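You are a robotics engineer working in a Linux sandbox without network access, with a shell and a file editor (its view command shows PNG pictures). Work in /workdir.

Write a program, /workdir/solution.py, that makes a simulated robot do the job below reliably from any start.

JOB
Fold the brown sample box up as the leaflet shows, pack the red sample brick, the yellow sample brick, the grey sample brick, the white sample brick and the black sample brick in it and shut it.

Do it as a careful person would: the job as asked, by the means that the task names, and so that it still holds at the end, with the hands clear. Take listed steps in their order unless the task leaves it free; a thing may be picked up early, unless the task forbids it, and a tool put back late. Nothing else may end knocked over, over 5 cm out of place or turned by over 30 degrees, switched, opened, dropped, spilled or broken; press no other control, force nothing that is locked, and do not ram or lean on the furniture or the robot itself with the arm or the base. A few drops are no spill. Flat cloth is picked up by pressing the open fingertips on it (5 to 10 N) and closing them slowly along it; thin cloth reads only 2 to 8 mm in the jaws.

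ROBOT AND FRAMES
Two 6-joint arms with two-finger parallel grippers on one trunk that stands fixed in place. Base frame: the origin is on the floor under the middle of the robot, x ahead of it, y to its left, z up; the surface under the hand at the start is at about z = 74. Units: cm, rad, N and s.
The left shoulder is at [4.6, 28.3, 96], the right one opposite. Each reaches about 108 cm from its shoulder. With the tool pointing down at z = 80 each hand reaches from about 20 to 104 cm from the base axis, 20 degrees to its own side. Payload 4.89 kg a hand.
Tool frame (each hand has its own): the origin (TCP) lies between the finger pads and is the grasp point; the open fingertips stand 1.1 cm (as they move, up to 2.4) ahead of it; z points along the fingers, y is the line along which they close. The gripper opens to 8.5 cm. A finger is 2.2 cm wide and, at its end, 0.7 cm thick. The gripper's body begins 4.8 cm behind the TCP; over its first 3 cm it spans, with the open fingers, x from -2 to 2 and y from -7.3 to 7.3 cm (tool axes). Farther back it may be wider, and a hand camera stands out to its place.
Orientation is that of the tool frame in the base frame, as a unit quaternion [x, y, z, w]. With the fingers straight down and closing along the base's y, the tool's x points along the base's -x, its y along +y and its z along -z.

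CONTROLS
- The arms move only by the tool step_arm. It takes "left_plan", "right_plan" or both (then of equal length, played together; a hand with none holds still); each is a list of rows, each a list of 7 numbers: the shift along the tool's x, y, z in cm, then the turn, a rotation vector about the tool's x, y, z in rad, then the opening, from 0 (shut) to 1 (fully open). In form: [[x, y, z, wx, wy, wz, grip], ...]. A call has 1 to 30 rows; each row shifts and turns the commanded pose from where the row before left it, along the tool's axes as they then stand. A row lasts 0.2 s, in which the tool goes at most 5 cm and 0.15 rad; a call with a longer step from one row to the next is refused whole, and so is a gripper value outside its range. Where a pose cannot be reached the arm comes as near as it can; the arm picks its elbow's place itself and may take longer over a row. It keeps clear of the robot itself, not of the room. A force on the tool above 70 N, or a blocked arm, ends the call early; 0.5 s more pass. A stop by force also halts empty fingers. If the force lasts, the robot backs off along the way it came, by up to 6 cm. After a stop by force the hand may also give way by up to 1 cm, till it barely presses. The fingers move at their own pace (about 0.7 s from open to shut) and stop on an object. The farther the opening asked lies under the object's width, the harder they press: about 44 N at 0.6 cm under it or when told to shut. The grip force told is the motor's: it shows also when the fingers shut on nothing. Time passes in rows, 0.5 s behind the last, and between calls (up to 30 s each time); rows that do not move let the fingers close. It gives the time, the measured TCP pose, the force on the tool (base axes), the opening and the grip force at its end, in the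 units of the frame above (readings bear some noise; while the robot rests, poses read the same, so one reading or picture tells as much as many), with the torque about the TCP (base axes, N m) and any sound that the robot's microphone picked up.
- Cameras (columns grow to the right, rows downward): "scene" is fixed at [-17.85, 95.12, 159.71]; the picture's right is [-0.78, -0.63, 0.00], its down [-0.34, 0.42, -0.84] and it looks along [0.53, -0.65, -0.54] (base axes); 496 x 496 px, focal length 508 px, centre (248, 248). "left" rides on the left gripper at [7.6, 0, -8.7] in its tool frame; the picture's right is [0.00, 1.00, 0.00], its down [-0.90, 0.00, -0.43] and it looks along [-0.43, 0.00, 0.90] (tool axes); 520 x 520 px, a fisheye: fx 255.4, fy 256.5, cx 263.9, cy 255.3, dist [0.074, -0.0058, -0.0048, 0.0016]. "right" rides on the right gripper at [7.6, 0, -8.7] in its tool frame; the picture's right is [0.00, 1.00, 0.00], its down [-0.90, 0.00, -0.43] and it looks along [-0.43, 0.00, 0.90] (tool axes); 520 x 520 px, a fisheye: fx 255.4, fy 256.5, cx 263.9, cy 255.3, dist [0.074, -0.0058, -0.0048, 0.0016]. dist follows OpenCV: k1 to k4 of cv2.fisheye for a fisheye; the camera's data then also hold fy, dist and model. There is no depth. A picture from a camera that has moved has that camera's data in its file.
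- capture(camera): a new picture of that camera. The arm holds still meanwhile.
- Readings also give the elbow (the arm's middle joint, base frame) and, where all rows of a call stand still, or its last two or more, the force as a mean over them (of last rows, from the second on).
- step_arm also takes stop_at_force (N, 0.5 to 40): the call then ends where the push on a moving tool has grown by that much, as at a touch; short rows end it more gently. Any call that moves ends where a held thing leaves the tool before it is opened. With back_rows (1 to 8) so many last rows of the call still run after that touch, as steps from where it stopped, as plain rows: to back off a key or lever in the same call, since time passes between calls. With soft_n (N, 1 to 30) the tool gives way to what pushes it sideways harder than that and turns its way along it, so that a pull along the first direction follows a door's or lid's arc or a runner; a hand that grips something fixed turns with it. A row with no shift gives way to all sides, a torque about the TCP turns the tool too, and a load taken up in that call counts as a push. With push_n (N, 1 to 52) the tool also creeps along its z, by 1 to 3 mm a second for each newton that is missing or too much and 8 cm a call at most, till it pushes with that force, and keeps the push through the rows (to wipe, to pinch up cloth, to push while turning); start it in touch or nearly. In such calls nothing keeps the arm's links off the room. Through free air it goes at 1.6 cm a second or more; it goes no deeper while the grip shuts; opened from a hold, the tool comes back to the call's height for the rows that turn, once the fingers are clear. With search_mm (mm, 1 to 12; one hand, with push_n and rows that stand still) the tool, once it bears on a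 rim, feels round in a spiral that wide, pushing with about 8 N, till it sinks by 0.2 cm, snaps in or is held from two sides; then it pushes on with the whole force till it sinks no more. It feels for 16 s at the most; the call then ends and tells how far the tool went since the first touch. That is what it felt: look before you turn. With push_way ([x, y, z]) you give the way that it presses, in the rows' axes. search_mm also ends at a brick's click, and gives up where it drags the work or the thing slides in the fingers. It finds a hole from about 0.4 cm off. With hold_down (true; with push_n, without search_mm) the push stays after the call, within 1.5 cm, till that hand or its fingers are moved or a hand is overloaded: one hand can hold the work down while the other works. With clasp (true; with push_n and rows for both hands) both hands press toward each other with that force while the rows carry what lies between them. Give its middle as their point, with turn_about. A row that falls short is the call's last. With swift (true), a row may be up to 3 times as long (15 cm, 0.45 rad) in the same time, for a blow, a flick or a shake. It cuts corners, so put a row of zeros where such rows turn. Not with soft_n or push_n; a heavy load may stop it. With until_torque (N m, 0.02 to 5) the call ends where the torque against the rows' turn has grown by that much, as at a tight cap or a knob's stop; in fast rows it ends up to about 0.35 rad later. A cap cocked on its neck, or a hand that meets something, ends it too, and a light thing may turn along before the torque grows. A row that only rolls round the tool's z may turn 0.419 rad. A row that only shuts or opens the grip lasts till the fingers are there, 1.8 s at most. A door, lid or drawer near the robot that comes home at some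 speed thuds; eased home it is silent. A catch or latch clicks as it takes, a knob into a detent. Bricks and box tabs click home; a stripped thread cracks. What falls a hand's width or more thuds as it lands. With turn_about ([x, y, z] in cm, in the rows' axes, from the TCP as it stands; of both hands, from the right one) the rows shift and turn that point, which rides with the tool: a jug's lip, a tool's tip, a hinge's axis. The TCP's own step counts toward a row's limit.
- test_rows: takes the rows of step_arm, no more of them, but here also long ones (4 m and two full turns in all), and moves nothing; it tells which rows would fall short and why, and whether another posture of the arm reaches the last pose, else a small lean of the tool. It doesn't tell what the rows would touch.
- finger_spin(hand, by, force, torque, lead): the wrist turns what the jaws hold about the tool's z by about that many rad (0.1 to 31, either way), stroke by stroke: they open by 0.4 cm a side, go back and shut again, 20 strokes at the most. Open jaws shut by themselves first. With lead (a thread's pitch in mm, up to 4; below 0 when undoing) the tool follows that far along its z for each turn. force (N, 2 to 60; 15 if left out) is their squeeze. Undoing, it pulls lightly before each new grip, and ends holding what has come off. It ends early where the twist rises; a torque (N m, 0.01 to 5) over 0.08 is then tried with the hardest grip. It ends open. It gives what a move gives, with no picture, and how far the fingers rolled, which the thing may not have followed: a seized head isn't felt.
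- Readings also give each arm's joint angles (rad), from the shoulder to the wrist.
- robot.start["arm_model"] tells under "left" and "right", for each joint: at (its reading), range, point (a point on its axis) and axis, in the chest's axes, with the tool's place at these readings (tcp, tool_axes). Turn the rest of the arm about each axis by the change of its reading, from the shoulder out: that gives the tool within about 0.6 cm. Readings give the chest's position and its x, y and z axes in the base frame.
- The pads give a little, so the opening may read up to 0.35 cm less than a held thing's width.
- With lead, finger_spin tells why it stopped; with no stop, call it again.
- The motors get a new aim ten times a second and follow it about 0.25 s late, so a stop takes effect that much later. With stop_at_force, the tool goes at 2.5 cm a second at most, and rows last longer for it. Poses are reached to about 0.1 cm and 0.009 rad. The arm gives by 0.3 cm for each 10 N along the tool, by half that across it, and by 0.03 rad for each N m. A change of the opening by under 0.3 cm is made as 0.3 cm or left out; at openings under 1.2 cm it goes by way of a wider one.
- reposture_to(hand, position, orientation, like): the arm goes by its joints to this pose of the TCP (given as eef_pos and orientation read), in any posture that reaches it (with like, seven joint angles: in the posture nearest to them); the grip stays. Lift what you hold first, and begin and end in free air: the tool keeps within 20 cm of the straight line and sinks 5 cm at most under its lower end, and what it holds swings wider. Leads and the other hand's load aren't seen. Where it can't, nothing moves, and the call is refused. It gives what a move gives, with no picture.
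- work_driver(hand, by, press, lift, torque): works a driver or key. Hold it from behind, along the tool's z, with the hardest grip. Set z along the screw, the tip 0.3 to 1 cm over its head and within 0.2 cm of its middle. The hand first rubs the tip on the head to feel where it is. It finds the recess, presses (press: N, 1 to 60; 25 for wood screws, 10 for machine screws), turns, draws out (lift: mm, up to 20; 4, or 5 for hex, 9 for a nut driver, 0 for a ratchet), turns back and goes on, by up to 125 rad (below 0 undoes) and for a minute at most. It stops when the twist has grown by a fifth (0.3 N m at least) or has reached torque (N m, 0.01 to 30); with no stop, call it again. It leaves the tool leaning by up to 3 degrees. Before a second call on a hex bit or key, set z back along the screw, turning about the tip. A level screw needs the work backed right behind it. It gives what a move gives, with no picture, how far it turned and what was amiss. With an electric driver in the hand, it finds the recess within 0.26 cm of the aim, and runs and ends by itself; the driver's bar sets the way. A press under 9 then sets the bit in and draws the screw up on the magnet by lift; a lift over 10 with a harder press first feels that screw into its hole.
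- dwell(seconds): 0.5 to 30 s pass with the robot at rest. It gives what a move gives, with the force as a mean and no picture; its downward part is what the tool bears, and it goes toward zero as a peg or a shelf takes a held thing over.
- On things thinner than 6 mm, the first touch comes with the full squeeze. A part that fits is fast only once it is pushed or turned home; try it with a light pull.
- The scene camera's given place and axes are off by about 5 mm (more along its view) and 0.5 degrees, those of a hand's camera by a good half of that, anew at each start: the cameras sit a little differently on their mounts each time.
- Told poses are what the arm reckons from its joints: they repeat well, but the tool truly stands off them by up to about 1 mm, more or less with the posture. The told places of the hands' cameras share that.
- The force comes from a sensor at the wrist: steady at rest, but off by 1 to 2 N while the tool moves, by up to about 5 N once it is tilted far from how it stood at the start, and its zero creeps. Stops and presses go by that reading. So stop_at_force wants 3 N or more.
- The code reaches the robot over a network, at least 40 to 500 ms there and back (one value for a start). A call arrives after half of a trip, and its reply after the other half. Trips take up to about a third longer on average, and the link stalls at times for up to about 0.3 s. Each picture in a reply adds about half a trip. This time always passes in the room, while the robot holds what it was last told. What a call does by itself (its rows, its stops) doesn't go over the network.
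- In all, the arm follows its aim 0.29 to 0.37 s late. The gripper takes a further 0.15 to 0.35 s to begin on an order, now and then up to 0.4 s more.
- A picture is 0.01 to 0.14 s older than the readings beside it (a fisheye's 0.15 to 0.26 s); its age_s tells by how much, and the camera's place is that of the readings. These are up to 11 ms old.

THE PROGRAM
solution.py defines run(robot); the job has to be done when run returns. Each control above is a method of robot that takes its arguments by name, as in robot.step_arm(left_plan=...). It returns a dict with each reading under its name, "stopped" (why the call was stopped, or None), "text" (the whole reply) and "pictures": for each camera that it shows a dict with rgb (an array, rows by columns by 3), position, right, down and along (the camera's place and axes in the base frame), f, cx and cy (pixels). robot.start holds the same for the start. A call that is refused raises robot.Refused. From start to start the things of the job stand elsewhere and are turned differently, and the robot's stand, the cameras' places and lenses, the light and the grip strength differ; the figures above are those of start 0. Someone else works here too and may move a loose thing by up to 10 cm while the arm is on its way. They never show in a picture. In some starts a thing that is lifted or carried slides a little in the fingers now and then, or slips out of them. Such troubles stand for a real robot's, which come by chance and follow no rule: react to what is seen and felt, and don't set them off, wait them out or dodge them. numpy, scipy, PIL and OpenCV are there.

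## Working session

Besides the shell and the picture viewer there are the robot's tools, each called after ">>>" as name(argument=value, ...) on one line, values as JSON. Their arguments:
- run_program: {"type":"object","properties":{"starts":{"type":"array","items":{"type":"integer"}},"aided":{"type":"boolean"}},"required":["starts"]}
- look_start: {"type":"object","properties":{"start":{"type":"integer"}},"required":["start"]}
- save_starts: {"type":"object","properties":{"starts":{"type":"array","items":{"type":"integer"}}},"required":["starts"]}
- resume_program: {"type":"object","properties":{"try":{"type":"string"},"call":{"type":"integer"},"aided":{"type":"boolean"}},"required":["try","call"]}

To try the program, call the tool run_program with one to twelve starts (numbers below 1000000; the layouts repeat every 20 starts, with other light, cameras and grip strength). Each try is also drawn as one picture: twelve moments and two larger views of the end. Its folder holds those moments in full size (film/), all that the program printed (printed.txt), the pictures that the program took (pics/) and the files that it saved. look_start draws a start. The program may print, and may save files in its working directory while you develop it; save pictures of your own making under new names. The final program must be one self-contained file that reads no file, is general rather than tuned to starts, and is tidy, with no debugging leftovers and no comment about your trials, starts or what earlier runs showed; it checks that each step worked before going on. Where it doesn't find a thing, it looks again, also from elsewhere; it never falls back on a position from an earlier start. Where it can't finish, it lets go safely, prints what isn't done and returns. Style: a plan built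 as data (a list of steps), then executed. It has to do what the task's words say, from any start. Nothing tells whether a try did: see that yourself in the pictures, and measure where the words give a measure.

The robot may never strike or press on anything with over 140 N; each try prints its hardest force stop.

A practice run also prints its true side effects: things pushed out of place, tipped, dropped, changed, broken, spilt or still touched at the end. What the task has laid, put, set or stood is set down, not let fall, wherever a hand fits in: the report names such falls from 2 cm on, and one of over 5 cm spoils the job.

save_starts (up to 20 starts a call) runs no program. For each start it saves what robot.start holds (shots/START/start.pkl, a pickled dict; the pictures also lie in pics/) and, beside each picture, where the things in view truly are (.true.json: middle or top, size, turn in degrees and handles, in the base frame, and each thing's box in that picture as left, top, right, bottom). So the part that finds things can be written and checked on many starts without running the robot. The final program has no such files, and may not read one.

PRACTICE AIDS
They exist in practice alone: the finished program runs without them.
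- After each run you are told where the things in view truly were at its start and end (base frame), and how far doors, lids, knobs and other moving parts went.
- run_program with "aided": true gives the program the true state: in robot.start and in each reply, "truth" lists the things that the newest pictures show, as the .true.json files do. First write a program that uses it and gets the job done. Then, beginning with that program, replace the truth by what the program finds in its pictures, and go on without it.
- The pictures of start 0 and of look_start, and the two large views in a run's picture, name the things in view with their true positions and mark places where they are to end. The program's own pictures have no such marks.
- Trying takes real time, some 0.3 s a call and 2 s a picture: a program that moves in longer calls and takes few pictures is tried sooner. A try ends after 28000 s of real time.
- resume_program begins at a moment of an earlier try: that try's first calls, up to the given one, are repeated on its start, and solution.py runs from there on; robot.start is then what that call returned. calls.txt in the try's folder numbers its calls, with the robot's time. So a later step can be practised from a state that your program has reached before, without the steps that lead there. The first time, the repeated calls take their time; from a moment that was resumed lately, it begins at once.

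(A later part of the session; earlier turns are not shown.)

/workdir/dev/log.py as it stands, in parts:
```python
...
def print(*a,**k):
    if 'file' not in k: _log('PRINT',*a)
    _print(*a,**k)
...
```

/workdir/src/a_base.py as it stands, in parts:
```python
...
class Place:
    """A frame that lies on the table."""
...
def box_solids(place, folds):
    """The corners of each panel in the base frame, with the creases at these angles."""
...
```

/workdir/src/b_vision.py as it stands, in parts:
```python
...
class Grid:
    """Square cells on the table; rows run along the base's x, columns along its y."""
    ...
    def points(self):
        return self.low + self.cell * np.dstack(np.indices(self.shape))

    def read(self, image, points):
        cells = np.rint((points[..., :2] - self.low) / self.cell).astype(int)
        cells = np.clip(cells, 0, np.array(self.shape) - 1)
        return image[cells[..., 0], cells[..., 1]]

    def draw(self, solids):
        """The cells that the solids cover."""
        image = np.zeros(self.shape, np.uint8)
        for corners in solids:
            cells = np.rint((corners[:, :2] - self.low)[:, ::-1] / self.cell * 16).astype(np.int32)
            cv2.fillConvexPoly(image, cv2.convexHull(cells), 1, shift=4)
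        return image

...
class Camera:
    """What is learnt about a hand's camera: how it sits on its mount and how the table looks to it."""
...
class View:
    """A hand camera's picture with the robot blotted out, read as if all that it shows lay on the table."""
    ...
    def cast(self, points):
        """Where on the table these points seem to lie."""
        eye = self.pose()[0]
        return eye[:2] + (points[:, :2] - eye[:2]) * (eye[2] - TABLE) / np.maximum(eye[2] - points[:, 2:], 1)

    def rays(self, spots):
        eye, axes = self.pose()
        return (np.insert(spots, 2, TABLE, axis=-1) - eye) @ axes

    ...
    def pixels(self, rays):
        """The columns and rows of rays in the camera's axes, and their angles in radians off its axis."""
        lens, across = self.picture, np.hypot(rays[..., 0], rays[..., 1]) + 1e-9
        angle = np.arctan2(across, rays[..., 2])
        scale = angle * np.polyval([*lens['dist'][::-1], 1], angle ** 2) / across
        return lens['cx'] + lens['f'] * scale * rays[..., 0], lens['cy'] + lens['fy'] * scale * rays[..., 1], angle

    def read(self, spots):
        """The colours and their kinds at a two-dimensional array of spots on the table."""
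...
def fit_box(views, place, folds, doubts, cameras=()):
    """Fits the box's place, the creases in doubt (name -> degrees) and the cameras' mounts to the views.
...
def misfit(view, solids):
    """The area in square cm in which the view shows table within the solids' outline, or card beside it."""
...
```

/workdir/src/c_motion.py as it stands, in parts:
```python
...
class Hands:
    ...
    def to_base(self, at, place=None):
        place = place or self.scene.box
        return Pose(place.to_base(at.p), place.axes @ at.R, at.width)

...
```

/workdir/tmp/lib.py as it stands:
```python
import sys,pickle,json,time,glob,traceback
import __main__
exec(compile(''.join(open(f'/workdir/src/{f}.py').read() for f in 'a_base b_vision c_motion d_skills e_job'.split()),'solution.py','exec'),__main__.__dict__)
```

```bash
cd /workdir && for s in 0 1 7 10 11 14 15 17; do echo "-- $s"; grep -E " FIT" runs/041_start$s/log.txt | head -2 | tail -1 | sed -E 's/ +/ /g' | cut -c1-200; grep MISFIT runs/041_start$s/log.txt | awk '{printf "%s ", $NF}' | sed 's/0\.0 /. /g' | cut -c1-200; echo; done
cat > tmp/vw.py <<'E'
exec(open('/workdir/tmp/lib.py').read())
np.set_printoptions(precision=2,suppress=True,linewidth=200)
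def load(f):
    pic,mount,table,p0,folds,doubts,p1,f1,now=pickle.load(open(f,'rb')); c=Camera(); c.mount=mount; c.table=table
    return View(pic,c,pic['spheres']),Place(*p0),folds,Place(*p1),f1,now
def loadcal(f):
    pics,T=pickle.load(open(f,'rb')); cams=[Camera(),Camera()]; vs=[]
    for p,m,k,t in pics:
        cams[k].table=t; v=View(p,cams[k],np.zeros((0,4))); v.colours[np.unpackbits(m)[:520*520].reshape(520,520)>0]=9; vs.append(v)
    return vs,cams,T
PAL=np.array([(0,120,0),(190,130,60),(150,150,150),(255,255,0),(255,0,0),(0,0,0)],np.uint8)
def show(v,p,f,half=34,cell=0.17):
    g=Grid(p.to_base(4*V),half,cell); col,k=v.read(g.points()); c=PAL[k]
    sh=g.draw([v.cast(s) for s in box_solids(p,f)]); c[cv2.morphologyEx(sh,cv2.MORPH_GRADIENT,np.ones((2,2)))>0]=(255,255,255)
    a,b,_=np.float32(v.pixels(v.rays(g.points()))); rgb=cv2.remap(v.picture['rgb'],a,b,cv2.INTER_LINEAR)
    return np.vstack([rgb[::-1,::-1],c[::-1,::-1]])
def save(ims): cv2.imwrite('/workdir/tmp/m.png',np.hstack(ims)[...,::-1])
E
cat > tmp/t5.py <<'E'
exec(open('/workdir/tmp/vw.py').read())
ims=[]
for s in (1,7):
    vs,cams,T=loadcal(sorted(glob.glob(f'runs/041_start{s}/cal_*.pkl'))[1]); b=T['brown sample box']
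    p,_,ag=fit_box(vs,Place(*b['centre'][:2],b['yaw']),{},{},cams); m=[misfit(v,box_solids(p,{})) for v in vs]; print(s,ag,np.array(m),[c.table for c in cams])
    ims.append(show(vs[int(np.argmax(m))],p,{}))
v,p0,f0,p1,f1,now=load(sorted(glob.glob('runs/041_start14/fit_*.pkl'))[-1]); ims.append(show(v,p1,f1))
v,p0,f0,p1,f1,now=load(sorted(glob.glob('runs/041_start14/fit_*.pkl'))[-2]); ims.append(show(v,p1,f1))
save(ims)
E
python3 tmp/t5.py
```

```text
-- 0
[64 108s] FIT (64.52,-2.34,-115.2) moved([0.02 0.09],-0.0) err([-0.07 0.05],0.2,t0) agree 1032 | TRUE [ 0.21 -0.22 0. 0.48 0.02 0.26] [ 0.37 -0.05 0.2 0.21 0.01 -0.15]
. . . . . . . . . . . . . . . . . . . . . . . . . . . . . 

-- 1
[64 96s] FIT (50.13,0.33,73.6) moved([0.01 0.03],-0.1) err([-0.01 -0.08],0.4,t0) agree 854 | TRUE [-0.17 -0.39 0.35 -0.03 0.1 0.26] [ 0.14 0.01 0.11 -0.41 0.17 -0.07]
11.2 1.3 . . . 40.5 . . . . 19.5 . 12.6 . . . . 38.0 0.9 . . . 20.9 . 11.9 0.7 . . . 56.1 . . . . 19.9 . 

-- 7
[64 104s] FIT (35.99,-13.16,-102.1) moved([ 0.05 -0.09],0.0) err([ 0.08 -0.18],0.1,t0) agree 848 | TRUE [-0.38 0.17 -0.14 0.1 -0.05 0.27] [ 0.06 -0.19 0.99 -0.21 -0.05 -0.06]
. 24.6 . . 4.2 87.4 . . 60.6 . 76.6 . . 14.7 . . 3.1 89.7 . . 60.5 . 76.7 . . 19.6 . . 6.5 89.8 . . 59.0 . 72.4 . 

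-- 10
[64 106s] FIT (64.29,5.76,-148.1) moved([-0.05 0.02],-0.0) err([-0.11 0.02],0.1,t0) agree 1082 | TRUE [ 0.12 -0.19 0.23 -0.16 0.08 0.09] [ 0.32 0.1 0.28 0.38 -0.14 -0.13]
. . . . . . . . . . . . . . . . 1.1 4.0 . . 10.2 . 0.7 . 4.7 . 3.7 2.2 1.4 

-- 11
[64 111s] FIT (43.63,-4.34,-72.8) moved([0.01 0.01],0.1) err([-0.14 0.02],-0.2,t0) agree 1081 | TRUE [ 0.05 -0.26 -0.55 0. 0.2 0.13] [ 0.23 -0.05 0.53 -0.09 -0.02 -0.24]
. . . . . . . . . . . . . . . . . . . . . . . . . . . . . . . . . . . . . . . . . . . . . 

-- 14
[64 97s] FIT (61.20,-20.23,11.7) moved([-0. -0.05],-0.1) err([-0.01 -0.07],0.3,t0) agree 1051 | TRUE [ 0.09 -0.01 0.15 -0.19 0.3 -0.09] [-0.03 -0.3 0.09 -0.14 -0.04 0.12]
. . . . . . . . . . . . . . . . 14.2 14.2 21.4 21.4 11.9 14.4 14.4 22.4 22.4 17.2 17.2 23.3 23.3 

-- 15
[64 99s] FIT (67.64,-4.40,79.6) moved([-0.12 -0.02],-0.1) err([ 0.13 -0.14],0.4,t0) agree 990 | TRUE [-0.07 -0.23 0.63 -0.28 0.1 -0.05] [-0.01 0.13 0.12 0.43 0.19 0.05]
. . . . . . . . 0.7 . 3.0 . 0.7 . . 1.7 . 2.7 1.0 . 0.7 . 0.7 . . 0.7 

-- 17
[64 95s] FIT (68.98,-2.91,67.7) moved([-0.02 -0.04],-0.0) err([-0.04 -0.14],0.3,t0) agree 1056 | TRUE [ 0.26 0.15 0.51 -0.08 0.11 -0.14] [ 0.14 0.47 0.53 0.18 -0.05 -0.08]
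. . . . . . . . . . . . . . . . . . . . . 2.2 1.6 2.5 . . 0.9 . . . . . . . . . . . . 78.4 . . . . . . 

1 855.0 [11.24  1.28  0.    0.    0.   40.52  0.    0.    0.    0.   19.56  0.  ] [array([-0.29, -0.17,  4.65], dtype=float32), array([-0.17, -0.23,  4.62], dtype=float32)]
7 848.0 [ 0.   24.6   0.    0.    4.2  87.36  0.    0.   60.64  0.   76.56  0.  ] [array([-0.18, -0.17,  4.91], dtype=float32), array([-0.17, -0.19,  4.64], dtype=float32)]
```

View /workdir/tmp/m.png

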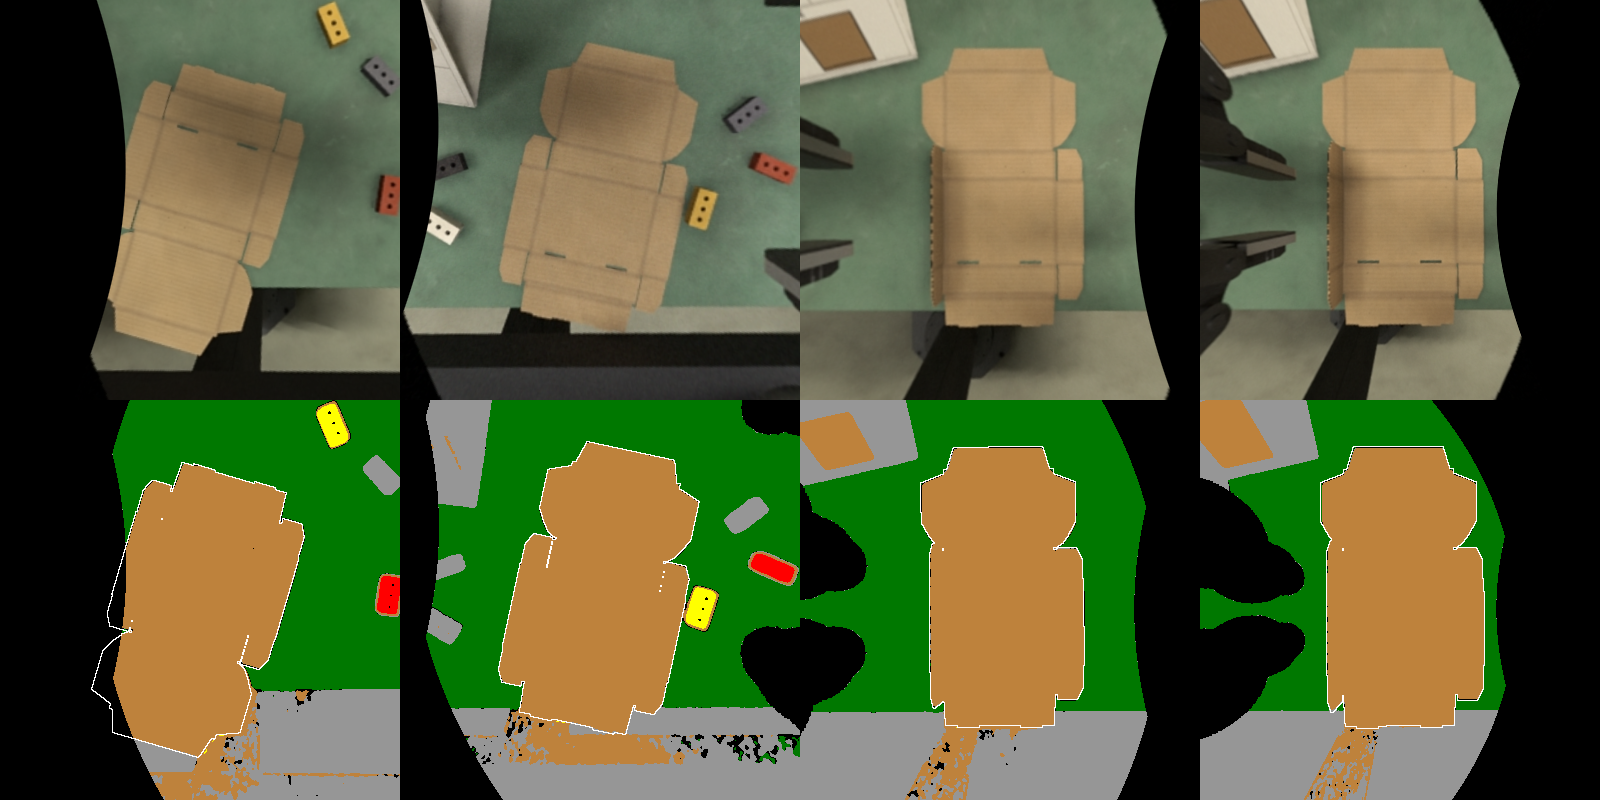

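```bash
cd /workdir; ls; ls runs | tail -20; wc -l src/*.py; cat build.sh; cat tmp/fits.sh
```

```text
__pycache__
build.sh
dev
pics
runs
shots
solution.py
src
start0
tmp
029_start3
030_start3
031_start3
032_start3
033_start3
034_start3
035_start3
036_start3
037_start3
038_start3
039_start3
040_start3
041_start0
041_start1
041_start10
041_start11
041_start14
041_start15
041_start17
041_start7
  162 src/a_base.py
  294 src/b_vision.py
  376 src/c_motion.py
  353 src/d_skills.py
  501 src/e_job.py
 1686 total
#!/bin/bash
# usage: build.sh [extra files appended for practice]
cd /workdir; cat src/a_base.py src/b_vision.py src/c_motion.py src/d_skills.py src/e_job.py "$@" > solution.py; python3 -m py_compile solution.py && wc -l solution.py
#!/bin/bash
grep -E "=====|FIT|PRINT Could|stopped|heard" $1/log.txt | grep -v "MISFIT 0.0" | grep -v "move_brick.*as much" | sed -E 's/moved\(/mv(/; s/ +/ /g; s/\| TRUE/|T/; s/; the commanded.*//' | cut -c1-${2:-210}
```

```bash
cd /workdir; cat src/a_base.py src/b_vision.py
```

```text
"""Fold the sample box up, pack the five sample bricks in it and shut it.

Lengths are in cm, angles in degrees. The box has a frame of its own: the origin lies on the table
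under the middle of its floor, U points to its right side wall and V to its lid. PLAN, at the end of
this file, lists the steps; run() executes them and checks each one.
"""
import copy
import itertools
import re
from collections import namedtuple

import cv2
import numpy as np
from scipy.optimize import least_squares
from scipy.spatial import cKDTree
from scipy.spatial.distance import cdist
from scipy.spatial.transform import Rotation

TABLE = 74.0
CARD = 0.25
U, V, Z = np.eye(3)
HANDS = ('left', 'right')
OTHER = {'left': 'right', 'right': 'left'}
SIDE = {-1: 'left', 1: 'right'}


class Trouble(Exception):
    """Something is not as the step needs it."""


# ---------------------------------------------------------------------------------- geometry

def vec(*values):
    return np.array(values, float)


def unit(v):
    return v / np.linalg.norm(v)


def cross(a, b):
    return vec(a[1] * b[2] - a[2] * b[1], a[2] * b[0] - a[0] * b[2], a[0] * b[1] - a[1] * b[0])


def sin(degrees):
    return np.sin(np.radians(degrees))


def cos(degrees):
    return np.cos(np.radians(degrees))


def wrap(degrees):
    return (degrees + 180) % 360 - 180


def turn(axis, degrees):
    """The rotation matrix about a unit axis."""
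    k = np.array([[0, -axis[2], axis[1]], [axis[2], 0, -axis[0]], [-axis[1], axis[0], 0]])
    return np.eye(3) + sin(degrees) * k + (1 - cos(degrees)) * k @ k


def frame(z, y):
    """The tool's axes with the fingers pointing along z and closing along y."""
    return np.column_stack([cross(y, z), y, z])


class Place:
    """A frame that lies on the table."""

    def __init__(self, x, y, yaw):
        self.x, self.y, self.yaw = float(x), float(y), float(wrap(yaw))
        self.origin, self.axes = vec(x, y, TABLE), turn(Z, yaw)

    def to_base(self, points):
        return self.origin + points @ self.axes.T

    def from_base(self, points):
        return (points - self.origin) @ self.axes

    def distance(self, other):
        return np.hypot(self.x - other.x, self.y - other.y)

    def near(self, other, cm, degrees):
        return self.distance(other) < cm and abs(wrap(self.yaw - other.yaw)) < degrees


ROOM = Place(0, 0, 0)


# ------------------------------------------------------------------------ the box and the bricks

def cut_pattern():
    """The blank's panels: name -> (parent, a point on the crease, outward direction, corners)."""
    def strip(v0, half0, v1, half1):
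        return [(-half0, v0), (half0, v0), (half1, v1), (-half1, v1)]

    panels = {
        'floor': (None, (0, 0), U, strip(-7.4, 9.65, 7.4, 9.65)),
        'front wall': ('floor', (0, -7.4), -V, strip(-7.4, 9.78, -12.15, 9.78)),
        'wall top': ('front wall', (0, -12.15), -V, strip(-12.15, 9.35, -12.8, 9.35)),
        'inner wall': ('wall top', (0, -12.8), -V, strip(-12.8, 9.35, -17.33, 9.1)),
        'back wall': ('floor', (0, 7.4), V, strip(7.4, 9.65, 12.15, 9.65)),
        'lid': ('back wall', (0, 12.15), V, strip(12.15, 9.22, 25.85, 9.22)),
        'flap': ('lid', (0, 25.85), V, strip(25.85, 8.65, 29.6, 7.5)),
    }
    halves = {
        'side': ('floor', (9.65, 0), (1, 0), [(9.65, -7.2), (14.25, -7.2), (14.25, 7.2), (9.65, 7.2)]),
        'front ear': ('{} side', (0, -7.2), (0, -1),
                      [(9.95, -7.2), (14.1, -7.2), (14.1, -11.05), (13.1, -13.05), (9.95, -13.05)]),
        'back ear': ('{} side', (0, 7.2), (0, 1),
                     [(9.95, 7.2), (14.1, 7.2), (14.1, 10.5), (13.1, 12.5), (9.95, 12.5)]),
        'tab': ('inner wall', (0, -17.33), (0, -1), [(3.6, -17.33), (7.1, -17.33), (7.1, -17.67), (3.6, -17.67)]),
        'wing': ('lid', (9.22, 0), (1, 0),
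                 [(9.22, 12.7), (9.95, 12.85), (10.8, 13.45), (11.7, 14.7), (13, 17), (13, 23.65), (9.22, 25.1)]),
    }
    for side, name in SIDE.items():
        for part, (parent, (u, v), (du, dv), corners) in halves.items():
            panels[f'{name} {part}'] = (parent.format(name), (side * u, v), vec(side * du, dv, 0),
                                        [(side * a, b) for a, b in corners])
    return {name: (parent, vec(*crease, CARD / 2), cross(outward, Z),
                   np.array([(u, v, z) for z in (0, CARD) for u, v in corners]))
            for name, (parent, crease, outward, corners) in panels.items()}


PANELS = cut_pattern()


def box_solids(place, folds):
    """The corners of each panel in the base frame, with the creases at these angles."""
    frames, solids = {None: (place.axes, place.origin)}, []
    for name, (parent, crease, axis, corners) in PANELS.items():
        axes, origin = frames[parent]
        if folds.get(name):
            folded = axes @ turn(axis, folds[name])
            axes, origin = folded, origin + (axes - folded) @ crease
        frames[name] = axes, origin
        solids.append(origin + corners @ axes.T)
    return solids


def surface(solids):
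    """Points spread over convex solids, for telling how near the hands come."""
    points = []
    for corners in solids:
        rim = np.linspace(corners, np.roll(corners, 1, axis=0), 9).reshape(-1, 3)
        points.append(np.linspace(rim, corners.mean(0), 3, endpoint=False).reshape(-1, 3))
    return np.vstack(points)


BRICKS = ('red', 'yellow', 'grey', 'white', 'black')
BRICK_LENGTH = 6.4
BRICK_SECTIONS = ((3.0, 1.9), (1.9, 3.0))


class Brick(namedtuple('Brick', 'place width height')):
    """A brick that lies on a face or on a long side; its length runs along its place's U."""

    def corners(self):
        return self.place.to_base(np.array(list(itertools.product(
            (-BRICK_LENGTH / 2, BRICK_LENGTH / 2), (-self.width / 2, self.width / 2), (0, self.height)))))


# ------------------------------------------------------------------------------------ seeing

# Hues are log(red / green) and log(blue / green), less those of the table in the same picture.
GREEN, BROWN, PLAIN, YELLOW, RED, UNSEEN = range(6)
NO_COLOUR = (9, 9, 9)
HUES = np.array([(0, 0), (0.35, -0.12), (0.2, 0.13), (0.39, -0.56), (0.88, -0.14)])


class Grid:
    """Square cells on the table; rows run along the base's x, columns along its y."""

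    def __init__(self, middle, half, cell):
        self.low, self.cell = np.asarray(middle[:2], float) - half, cell
        self.shape = tuple(int(2 * h / cell) + 1 for h in np.broadcast_to(half, 2))

    def points(self):
        return self.low + self.cell * np.dstack(np.indices(self.shape))

    def read(self, image, points):
        cells = np.rint((points[..., :2] - self.low) / self.cell).astype(int)
        cells = np.clip(cells, 0, np.array(self.shape) - 1)
        return image[cells[..., 0], cells[..., 1]]

    def draw(self, solids):
        """The cells that the solids cover."""
        image = np.zeros(self.shape, np.uint8)
        for corners in solids:
            cells = np.rint((corners[:, :2] - self.low)[:, ::-1] / self.cell * 16).astype(np.int32)
            cv2.fillConvexPoly(image, cv2.convexHull(cells), 1, shift=4)
        return image

    def disc(self, radius):
        return cv2.getStructuringElement(cv2.MORPH_ELLIPSE, (2 * round(radius / self.cell) + 1,) * 2)

    def distance_to(self, mask):
        return cv2.distanceTransform((mask == 0).astype(np.uint8), cv2.DIST_L2, 5) * self.cell


class Camera:
    """What is learnt about a hand's camera: how it sits on its mount and how the table looks to it."""

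    def __init__(self):
        self.mount = np.zeros(6)
        self.table = None


class View:
    """A hand camera's picture with the robot blotted out, read as if all that it shows lay on the table."""

    def __init__(self, picture, camera, robot_spheres):
        self.picture, self.camera = picture, camera
        logs = np.log(cv2.GaussianBlur(picture['rgb'].astype(np.float32), (0, 0), 0.8) + 4)
        colours = np.dstack([logs[..., 0] - logs[..., 1], logs[..., 2] - logs[..., 1], logs.mean(2)])
        if camera.table is None:
            rows, columns = colours.shape[:2]
            clear = colours[rows // 16:rows // 2, columns // 5:-columns // 5].reshape(-1, 3)
            table = np.median(clear[clear[:, 0] <= np.percentile(clear[:, 0], 20)], axis=0)
            camera.table = np.median(clear[np.linalg.norm(clear[:, :2] - table[:2], axis=1) < 0.1], axis=0)
        self.colours = colours - camera.table
        eye, axes = self.pose()
        rays = (robot_spheres[:, :3] - eye) @ axes
        sizes = (robot_spheres[:, 3] + 0.4) / np.linalg.norm(rays, axis=1)
        for column, row, angle, size in zip(*self.pixels(rays), sizes):
            if size < 0.5 and angle < 1.5:
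                cv2.circle(self.colours, (int(column), int(row)), int(1.25 * picture['f'] * size), NO_COLOUR, -1)

    def pose(self):
        axes = np.column_stack([self.picture[name] for name in ('right', 'down', 'along')])
        return (self.picture['position'] + axes @ self.camera.mount[:3],
                axes @ Rotation.from_rotvec(self.camera.mount[3:], degrees=True).as_matrix())

    def cast(self, points):
        """Where on the table these points seem to lie."""
        eye = self.pose()[0]
        return eye[:2] + (points[:, :2] - eye[:2]) * (eye[2] - TABLE) / np.maximum(eye[2] - points[:, 2:], 1)

    def rays(self, spots):
        eye, axes = self.pose()
        return (np.insert(spots, 2, TABLE, axis=-1) - eye) @ axes

    def spots(self, rays):
        eye, axes = self.pose()
        return self.cast(eye + rays @ axes.T)

    def pixels(self, rays):
        """The columns and rows of rays in the camera's axes, and their angles in radians off its axis."""
        lens, across = self.picture, np.hypot(rays[..., 0], rays[..., 1]) + 1e-9
        angle = np.arctan2(across, rays[..., 2])
        scale = angle * np.polyval([*lens['dist'][::-1], 1], angle ** 2) / across
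        return lens['cx'] + lens['f'] * scale * rays[..., 0], lens['cy'] + lens['fy'] * scale * rays[..., 1], angle

    def read(self, spots):
        """The colours and their kinds at a two-dimensional array of spots on the table."""
        column, row, angle = np.float32(self.pixels(self.rays(spots)))
        colours = cv2.remap(self.colours, column, row, cv2.INTER_LINEAR, borderValue=NO_COLOUR)
        misfit = np.linalg.norm(colours[..., None, :2] - HUES, axis=-1)
        kinds = misfit.argmin(-1)
        kinds[(kinds == GREEN) & ((misfit[..., GREEN] > 0.13) | (colours[..., 2] < -1.5))] = UNSEEN
        kinds[(misfit.min(-1) > 0.35) | (angle > 1.02)] = UNSEEN
        return colours, kinds

    def card_map(self, grid):
        """1 where there is card, -1 where there is bare table, else 0."""
        kinds = self.read(grid.points())[1]
        return (kinds == BROWN).astype(np.float32) - (kinds == GREEN)

    def outline(self, solids, reach):
        """Finds the card's edges against the table within reach of the solids' outline."""
        shadows = [self.cast(corners) for corners in solids]
        corners, first, weights, normals = np.vstack(shadows), 0, [], []
        for shadow in shadows:
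            hull = first + cv2.convexHull(shadow.astype(np.float32), returnPoints=False).ravel()
            for a, b in zip(hull, np.roll(hull, -1)):
                along = corners[b] - corners[a]
                length = np.linalg.norm(along)
                for part in np.arange(0.4, length - 0.3, 0.5):
                    weights.append((a, b, part / length))
                    normals.append(vec(along[1], -along[0]) / length)
            first += len(shadow)
        weights, normals = np.array(weights), np.array(normals)
        spots = between(corners, weights)
        grid = Grid(corners.mean(0), np.ptp(corners, axis=0) + 2, 0.1)
        covered = grid.draw(shadows)
        outer = (grid.read(covered, spots + 0.25 * normals) | grid.read(covered, spots + 0.7 * normals)) == 0
        weights, normals, spots = weights[outer], normals[outer], spots[outer]

        offsets = np.arange(-reach - 0.4, reach + 0.41, 0.04)
        colours, kinds = self.read(spots[:, None] + offsets[:, None] * normals[:, None])
        brown = colours[..., 0] - colours[..., 1]
        fall = cv2.filter2D(brown, -1, np.float32([[1] * 6 + [0] + [-1] * 6]) / 6)[:, 10:-10]
        fall[(kinds[:, :-20] != BROWN) | (kinds[:, 20:] != GREEN)] = 0
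        found = fall.max(1) > 0.12
        sharp = np.maximum(fall - 0.8 * fall.max(1, keepdims=True), 0)[found]
        edges = spots[found] + normals[found] * (sharp @ offsets[10:-10] / sharp.sum(1))[:, None]
        return weights[found], normals[found], self.rays(edges)


def between(corners, weights):
    a, b, part = weights[:, 0].astype(int), weights[:, 1].astype(int), weights[:, 2:]
    return corners[a] * (1 - part) + corners[b] * part


def search_box(views, folds, guess, radius, yaws):
    """The place within a radius of the guess where the box's outline suits the views best."""
    grid, best = Grid(guess.origin, radius + 40, 0.5), (-np.inf, guess)
    patch = Grid(guess.origin, 40, 0.5)
    seen = np.clip(sum(view.card_map(grid) for view in views), -1, 1)
    for yaw in yaws:
        shape = patch.draw([views[0].cast(s) for s in box_solids(Place(guess.x, guess.y, yaw), folds)])
        template = 2 * shape.astype(np.float32) - cv2.dilate(shape, patch.disc(2.5))
        scores = cv2.matchTemplate(seen, template, cv2.TM_CCORR)
        row, column = np.unravel_index(scores.argmax(), scores.shape)
        if scores.max() > best[0]:
            best = scores.max(), Place(guess.x - radius + 0.5 * row, guess.y - radius + 0.5 * column, yaw)
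    return best[1]


def search_fold(view, place, folds, name, angles):
    """The one of these angles of a crease that suits the view best."""
    grid = Grid(place.origin, 50, 0.2)
    seen = view.card_map(grid)
    scores = [(seen * grid.draw([view.cast(s) for s in box_solids(place, {**folds, name: angle})])).sum()
              - 2 * abs(angle - folds.get(name, 0)) for angle in angles]
    return float(angles[int(np.argmax(scores))])


def fit_box(views, place, folds, doubts, cameras=()):
    """Fits the box's place, the creases in doubt (name -> degrees) and the cameras' mounts to the views.

    Gives the place, the folds, and how many cm of the outline agree with them.
    """
    names = list(doubts)
    start = np.concatenate([[place.x, place.y, place.yaw], [folds.get(n, 0) for n in names]]
                           + [camera.mount for camera in cameras])
    expected = np.concatenate([start[:3 + len(names)], np.zeros(6 * len(cameras))])
    spread = np.array([3, 3, 10] + [doubts[n] for n in names] + [0.3] * 6 * len(cameras))

    def unpack(values):
        for camera, mount in zip(cameras, values[3 + len(names):].reshape(-1, 6)):
            camera.mount = mount
        return Place(*values[:3]), {**folds, **dict(zip(names, map(float, values[3:])))}

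    def gaps(values):
        corners = np.vstack(box_solids(*unpack(values)))
        return np.concatenate([((view.spots(rays) - between(view.cast(corners), weights)) * normals).sum(1)
                               for view, (weights, normals, rays) in zip(views, edges)])

    values = start
    for reach in (1.6, 0.9, 0.5, 0.3):
        edges = [view.outline(box_solids(*unpack(values)), reach) for view in views]
        values = least_squares(lambda x: np.concatenate([gaps(x), 0.1 * (x - expected) / spread]), values,
                               loss='soft_l1', f_scale=reach / 4, x_scale=spread, max_nfev=12).x
    agreeing = 0.5 * np.sum(np.abs(gaps(values)) < 0.2)
    return (*unpack(values), agreeing)


def misfit(view, solids):
    """The area in square cm in which the view shows table within the solids' outline, or card beside it."""
    grid = Grid(solids[0].mean(0), 50, 0.2)
    seen, shape = view.card_map(grid), grid.draw([view.cast(corners) for corners in solids])
    within, beside = cv2.erode(shape, grid.disc(0.4)), cv2.dilate(shape, grid.disc(5)) - cv2.dilate(shape, grid.disc(0.4))
    wrong = (within & (seen < 0)) | (beside & (seen > 0))
    return cv2.morphologyEx(wrong, cv2.MORPH_OPEN, grid.disc(0.4)).sum() * grid.cell ** 2


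def brick_name(kind, lightness):
    if kind == PLAIN:
        return 'white' if lightness > 0.33 else 'grey' if lightness > -0.3 else 'black'
    return 'red' if kind == RED else 'yellow'


def find_bricks(view):
    """The bricks that lie by themselves under the camera: (how well it is seen, name, brick) for each."""
    eye = view.pose()[0]
    grid, found = Grid(eye, 1.1 * (eye[2] - TABLE), 0.15), []
    colours, kinds = view.read(grid.points())
    ground = np.isin(kinds, (GREEN, BROWN))
    for kind in (RED, YELLOW, PLAIN):
        mask = cv2.morphologyEx((kinds == kind).astype(np.uint8), cv2.MORPH_CLOSE, grid.disc(0.2))
        mask = cv2.morphologyEx(mask, cv2.MORPH_OPEN, grid.disc(0.3))
        for contour in cv2.findContours(mask, cv2.RETR_LIST, cv2.CHAIN_APPROX_SIMPLE)[0]:
            if not 9 < cv2.contourArea(contour) * grid.cell ** 2 < 70:
                continue
            hull = grid.low + grid.cell * cv2.convexHull(contour)[:, 0, ::-1]
            blob = grid.draw([hull])
            ring = cv2.dilate(blob, grid.disc(1.2)) > cv2.dilate(blob, grid.disc(0.5))
            if ground[ring].mean() < 0.75 or mask[blob > 0].mean() < 0.7:
                continue
            fit, brick = fit_brick(view, hull)
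            if fit > 0.72:
                lightness = (np.percentile(colours[blob > 0, 2], 65)
                             - np.median((colours[..., 2] - 0.23 * (kinds == BROWN))[ring & ground]))
                found.append((fit - np.linalg.norm(eye - brick.place.origin) / 200, brick_name(kind, lightness), brick))
    return found


def fit_brick(view, hull):
    """The brick whose outline overlaps the hull most, and that overlap."""
    def area_and_middle(polygon):
        m = cv2.moments(polygon)
        return m['m00'], vec(m['m10'], m['m01']) / m['m00']

    hull = hull.astype(np.float32)
    area, middle = area_and_middle(hull)

    def attempt(yaw, section):
        centre = middle
        for _ in range(3):
            brick = Brick(Place(*centre, yaw), *section)
            shadow = cv2.convexHull(view.cast(brick.corners()).astype(np.float32))
            size, seen = area_and_middle(shadow)
            centre = centre + 0.92 * (middle - seen)
        shared = cv2.intersectConvexConvex(hull, shadow)[0]
        return shared / (area + size - shared) - 0.03 * (section != BRICK_SECTIONS[0]), brick

    (_, _), (a, b), slant = cv2.minAreaRect(hull)
    yaw = slant if a > b else slant + 90
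    return max((attempt(yaw + change, section) for section in BRICK_SECTIONS for change in range(-15, 16)),
               key=lambda result: result[0])


class Ground:
    """Where the table is, and where the leaflet may stand: wherever no bare table was seen."""

    TALL, STEEP = 27.5, 2.8

    def __init__(self, views, solids):
        self.grid = grid = Grid((60, 0), vec(60, 90), 0.5)
        if views:
            bare = np.any([view.read(grid.points())[1] == GREEN for view in views], axis=0).astype(np.uint8)
            _, labels, stats, _ = cv2.connectedComponentsWithStats(cv2.morphologyEx(bare, cv2.MORPH_OPEN, grid.disc(1.5)))
            bare = (labels > 0) & (stats[labels, cv2.CC_STAT_AREA] > 800)
            table = grid.draw([grid.points()[bare]])
            ahead = cv2.erode(np.maximum.accumulate(table, axis=0), grid.disc(4))
            hidden = (ahead > (bare | grid.draw(solids))).astype(np.uint8)
            blocked = hidden & cv2.dilate(cv2.morphologyEx(hidden, cv2.MORPH_OPEN, grid.disc(5)), grid.disc(2.5))
        else:
            table = np.zeros(grid.shape, np.uint8)
            blocked = grid.points()[..., 0] > 25
        heights = blocked * np.minimum(self.TALL, 1 + self.STEEP * grid.cell * np.cumsum(blocked, axis=0))
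        spots, heights = grid.points()[::3, ::3], heights[::3, ::3]
        self.obstacles = cKDTree(np.vstack([[(0, 0, 0)]] + [np.insert(spots[heights > z], 2, TABLE + z, axis=1)
                                                             for z in np.arange(0, self.TALL, 1.5)]))
        self.to_edge = grid.distance_to(1 - table)

    def inside(self, points):
        """How far the points lie within the table's edge."""
        return self.grid.read(self.to_edge, points)

    def clearance(self, points):
        """How far the points are from all that may stand on the table, up to 20."""
        return np.minimum(self.obstacles.query(points, distance_upper_bound=20)[0] - 1, 20)
```

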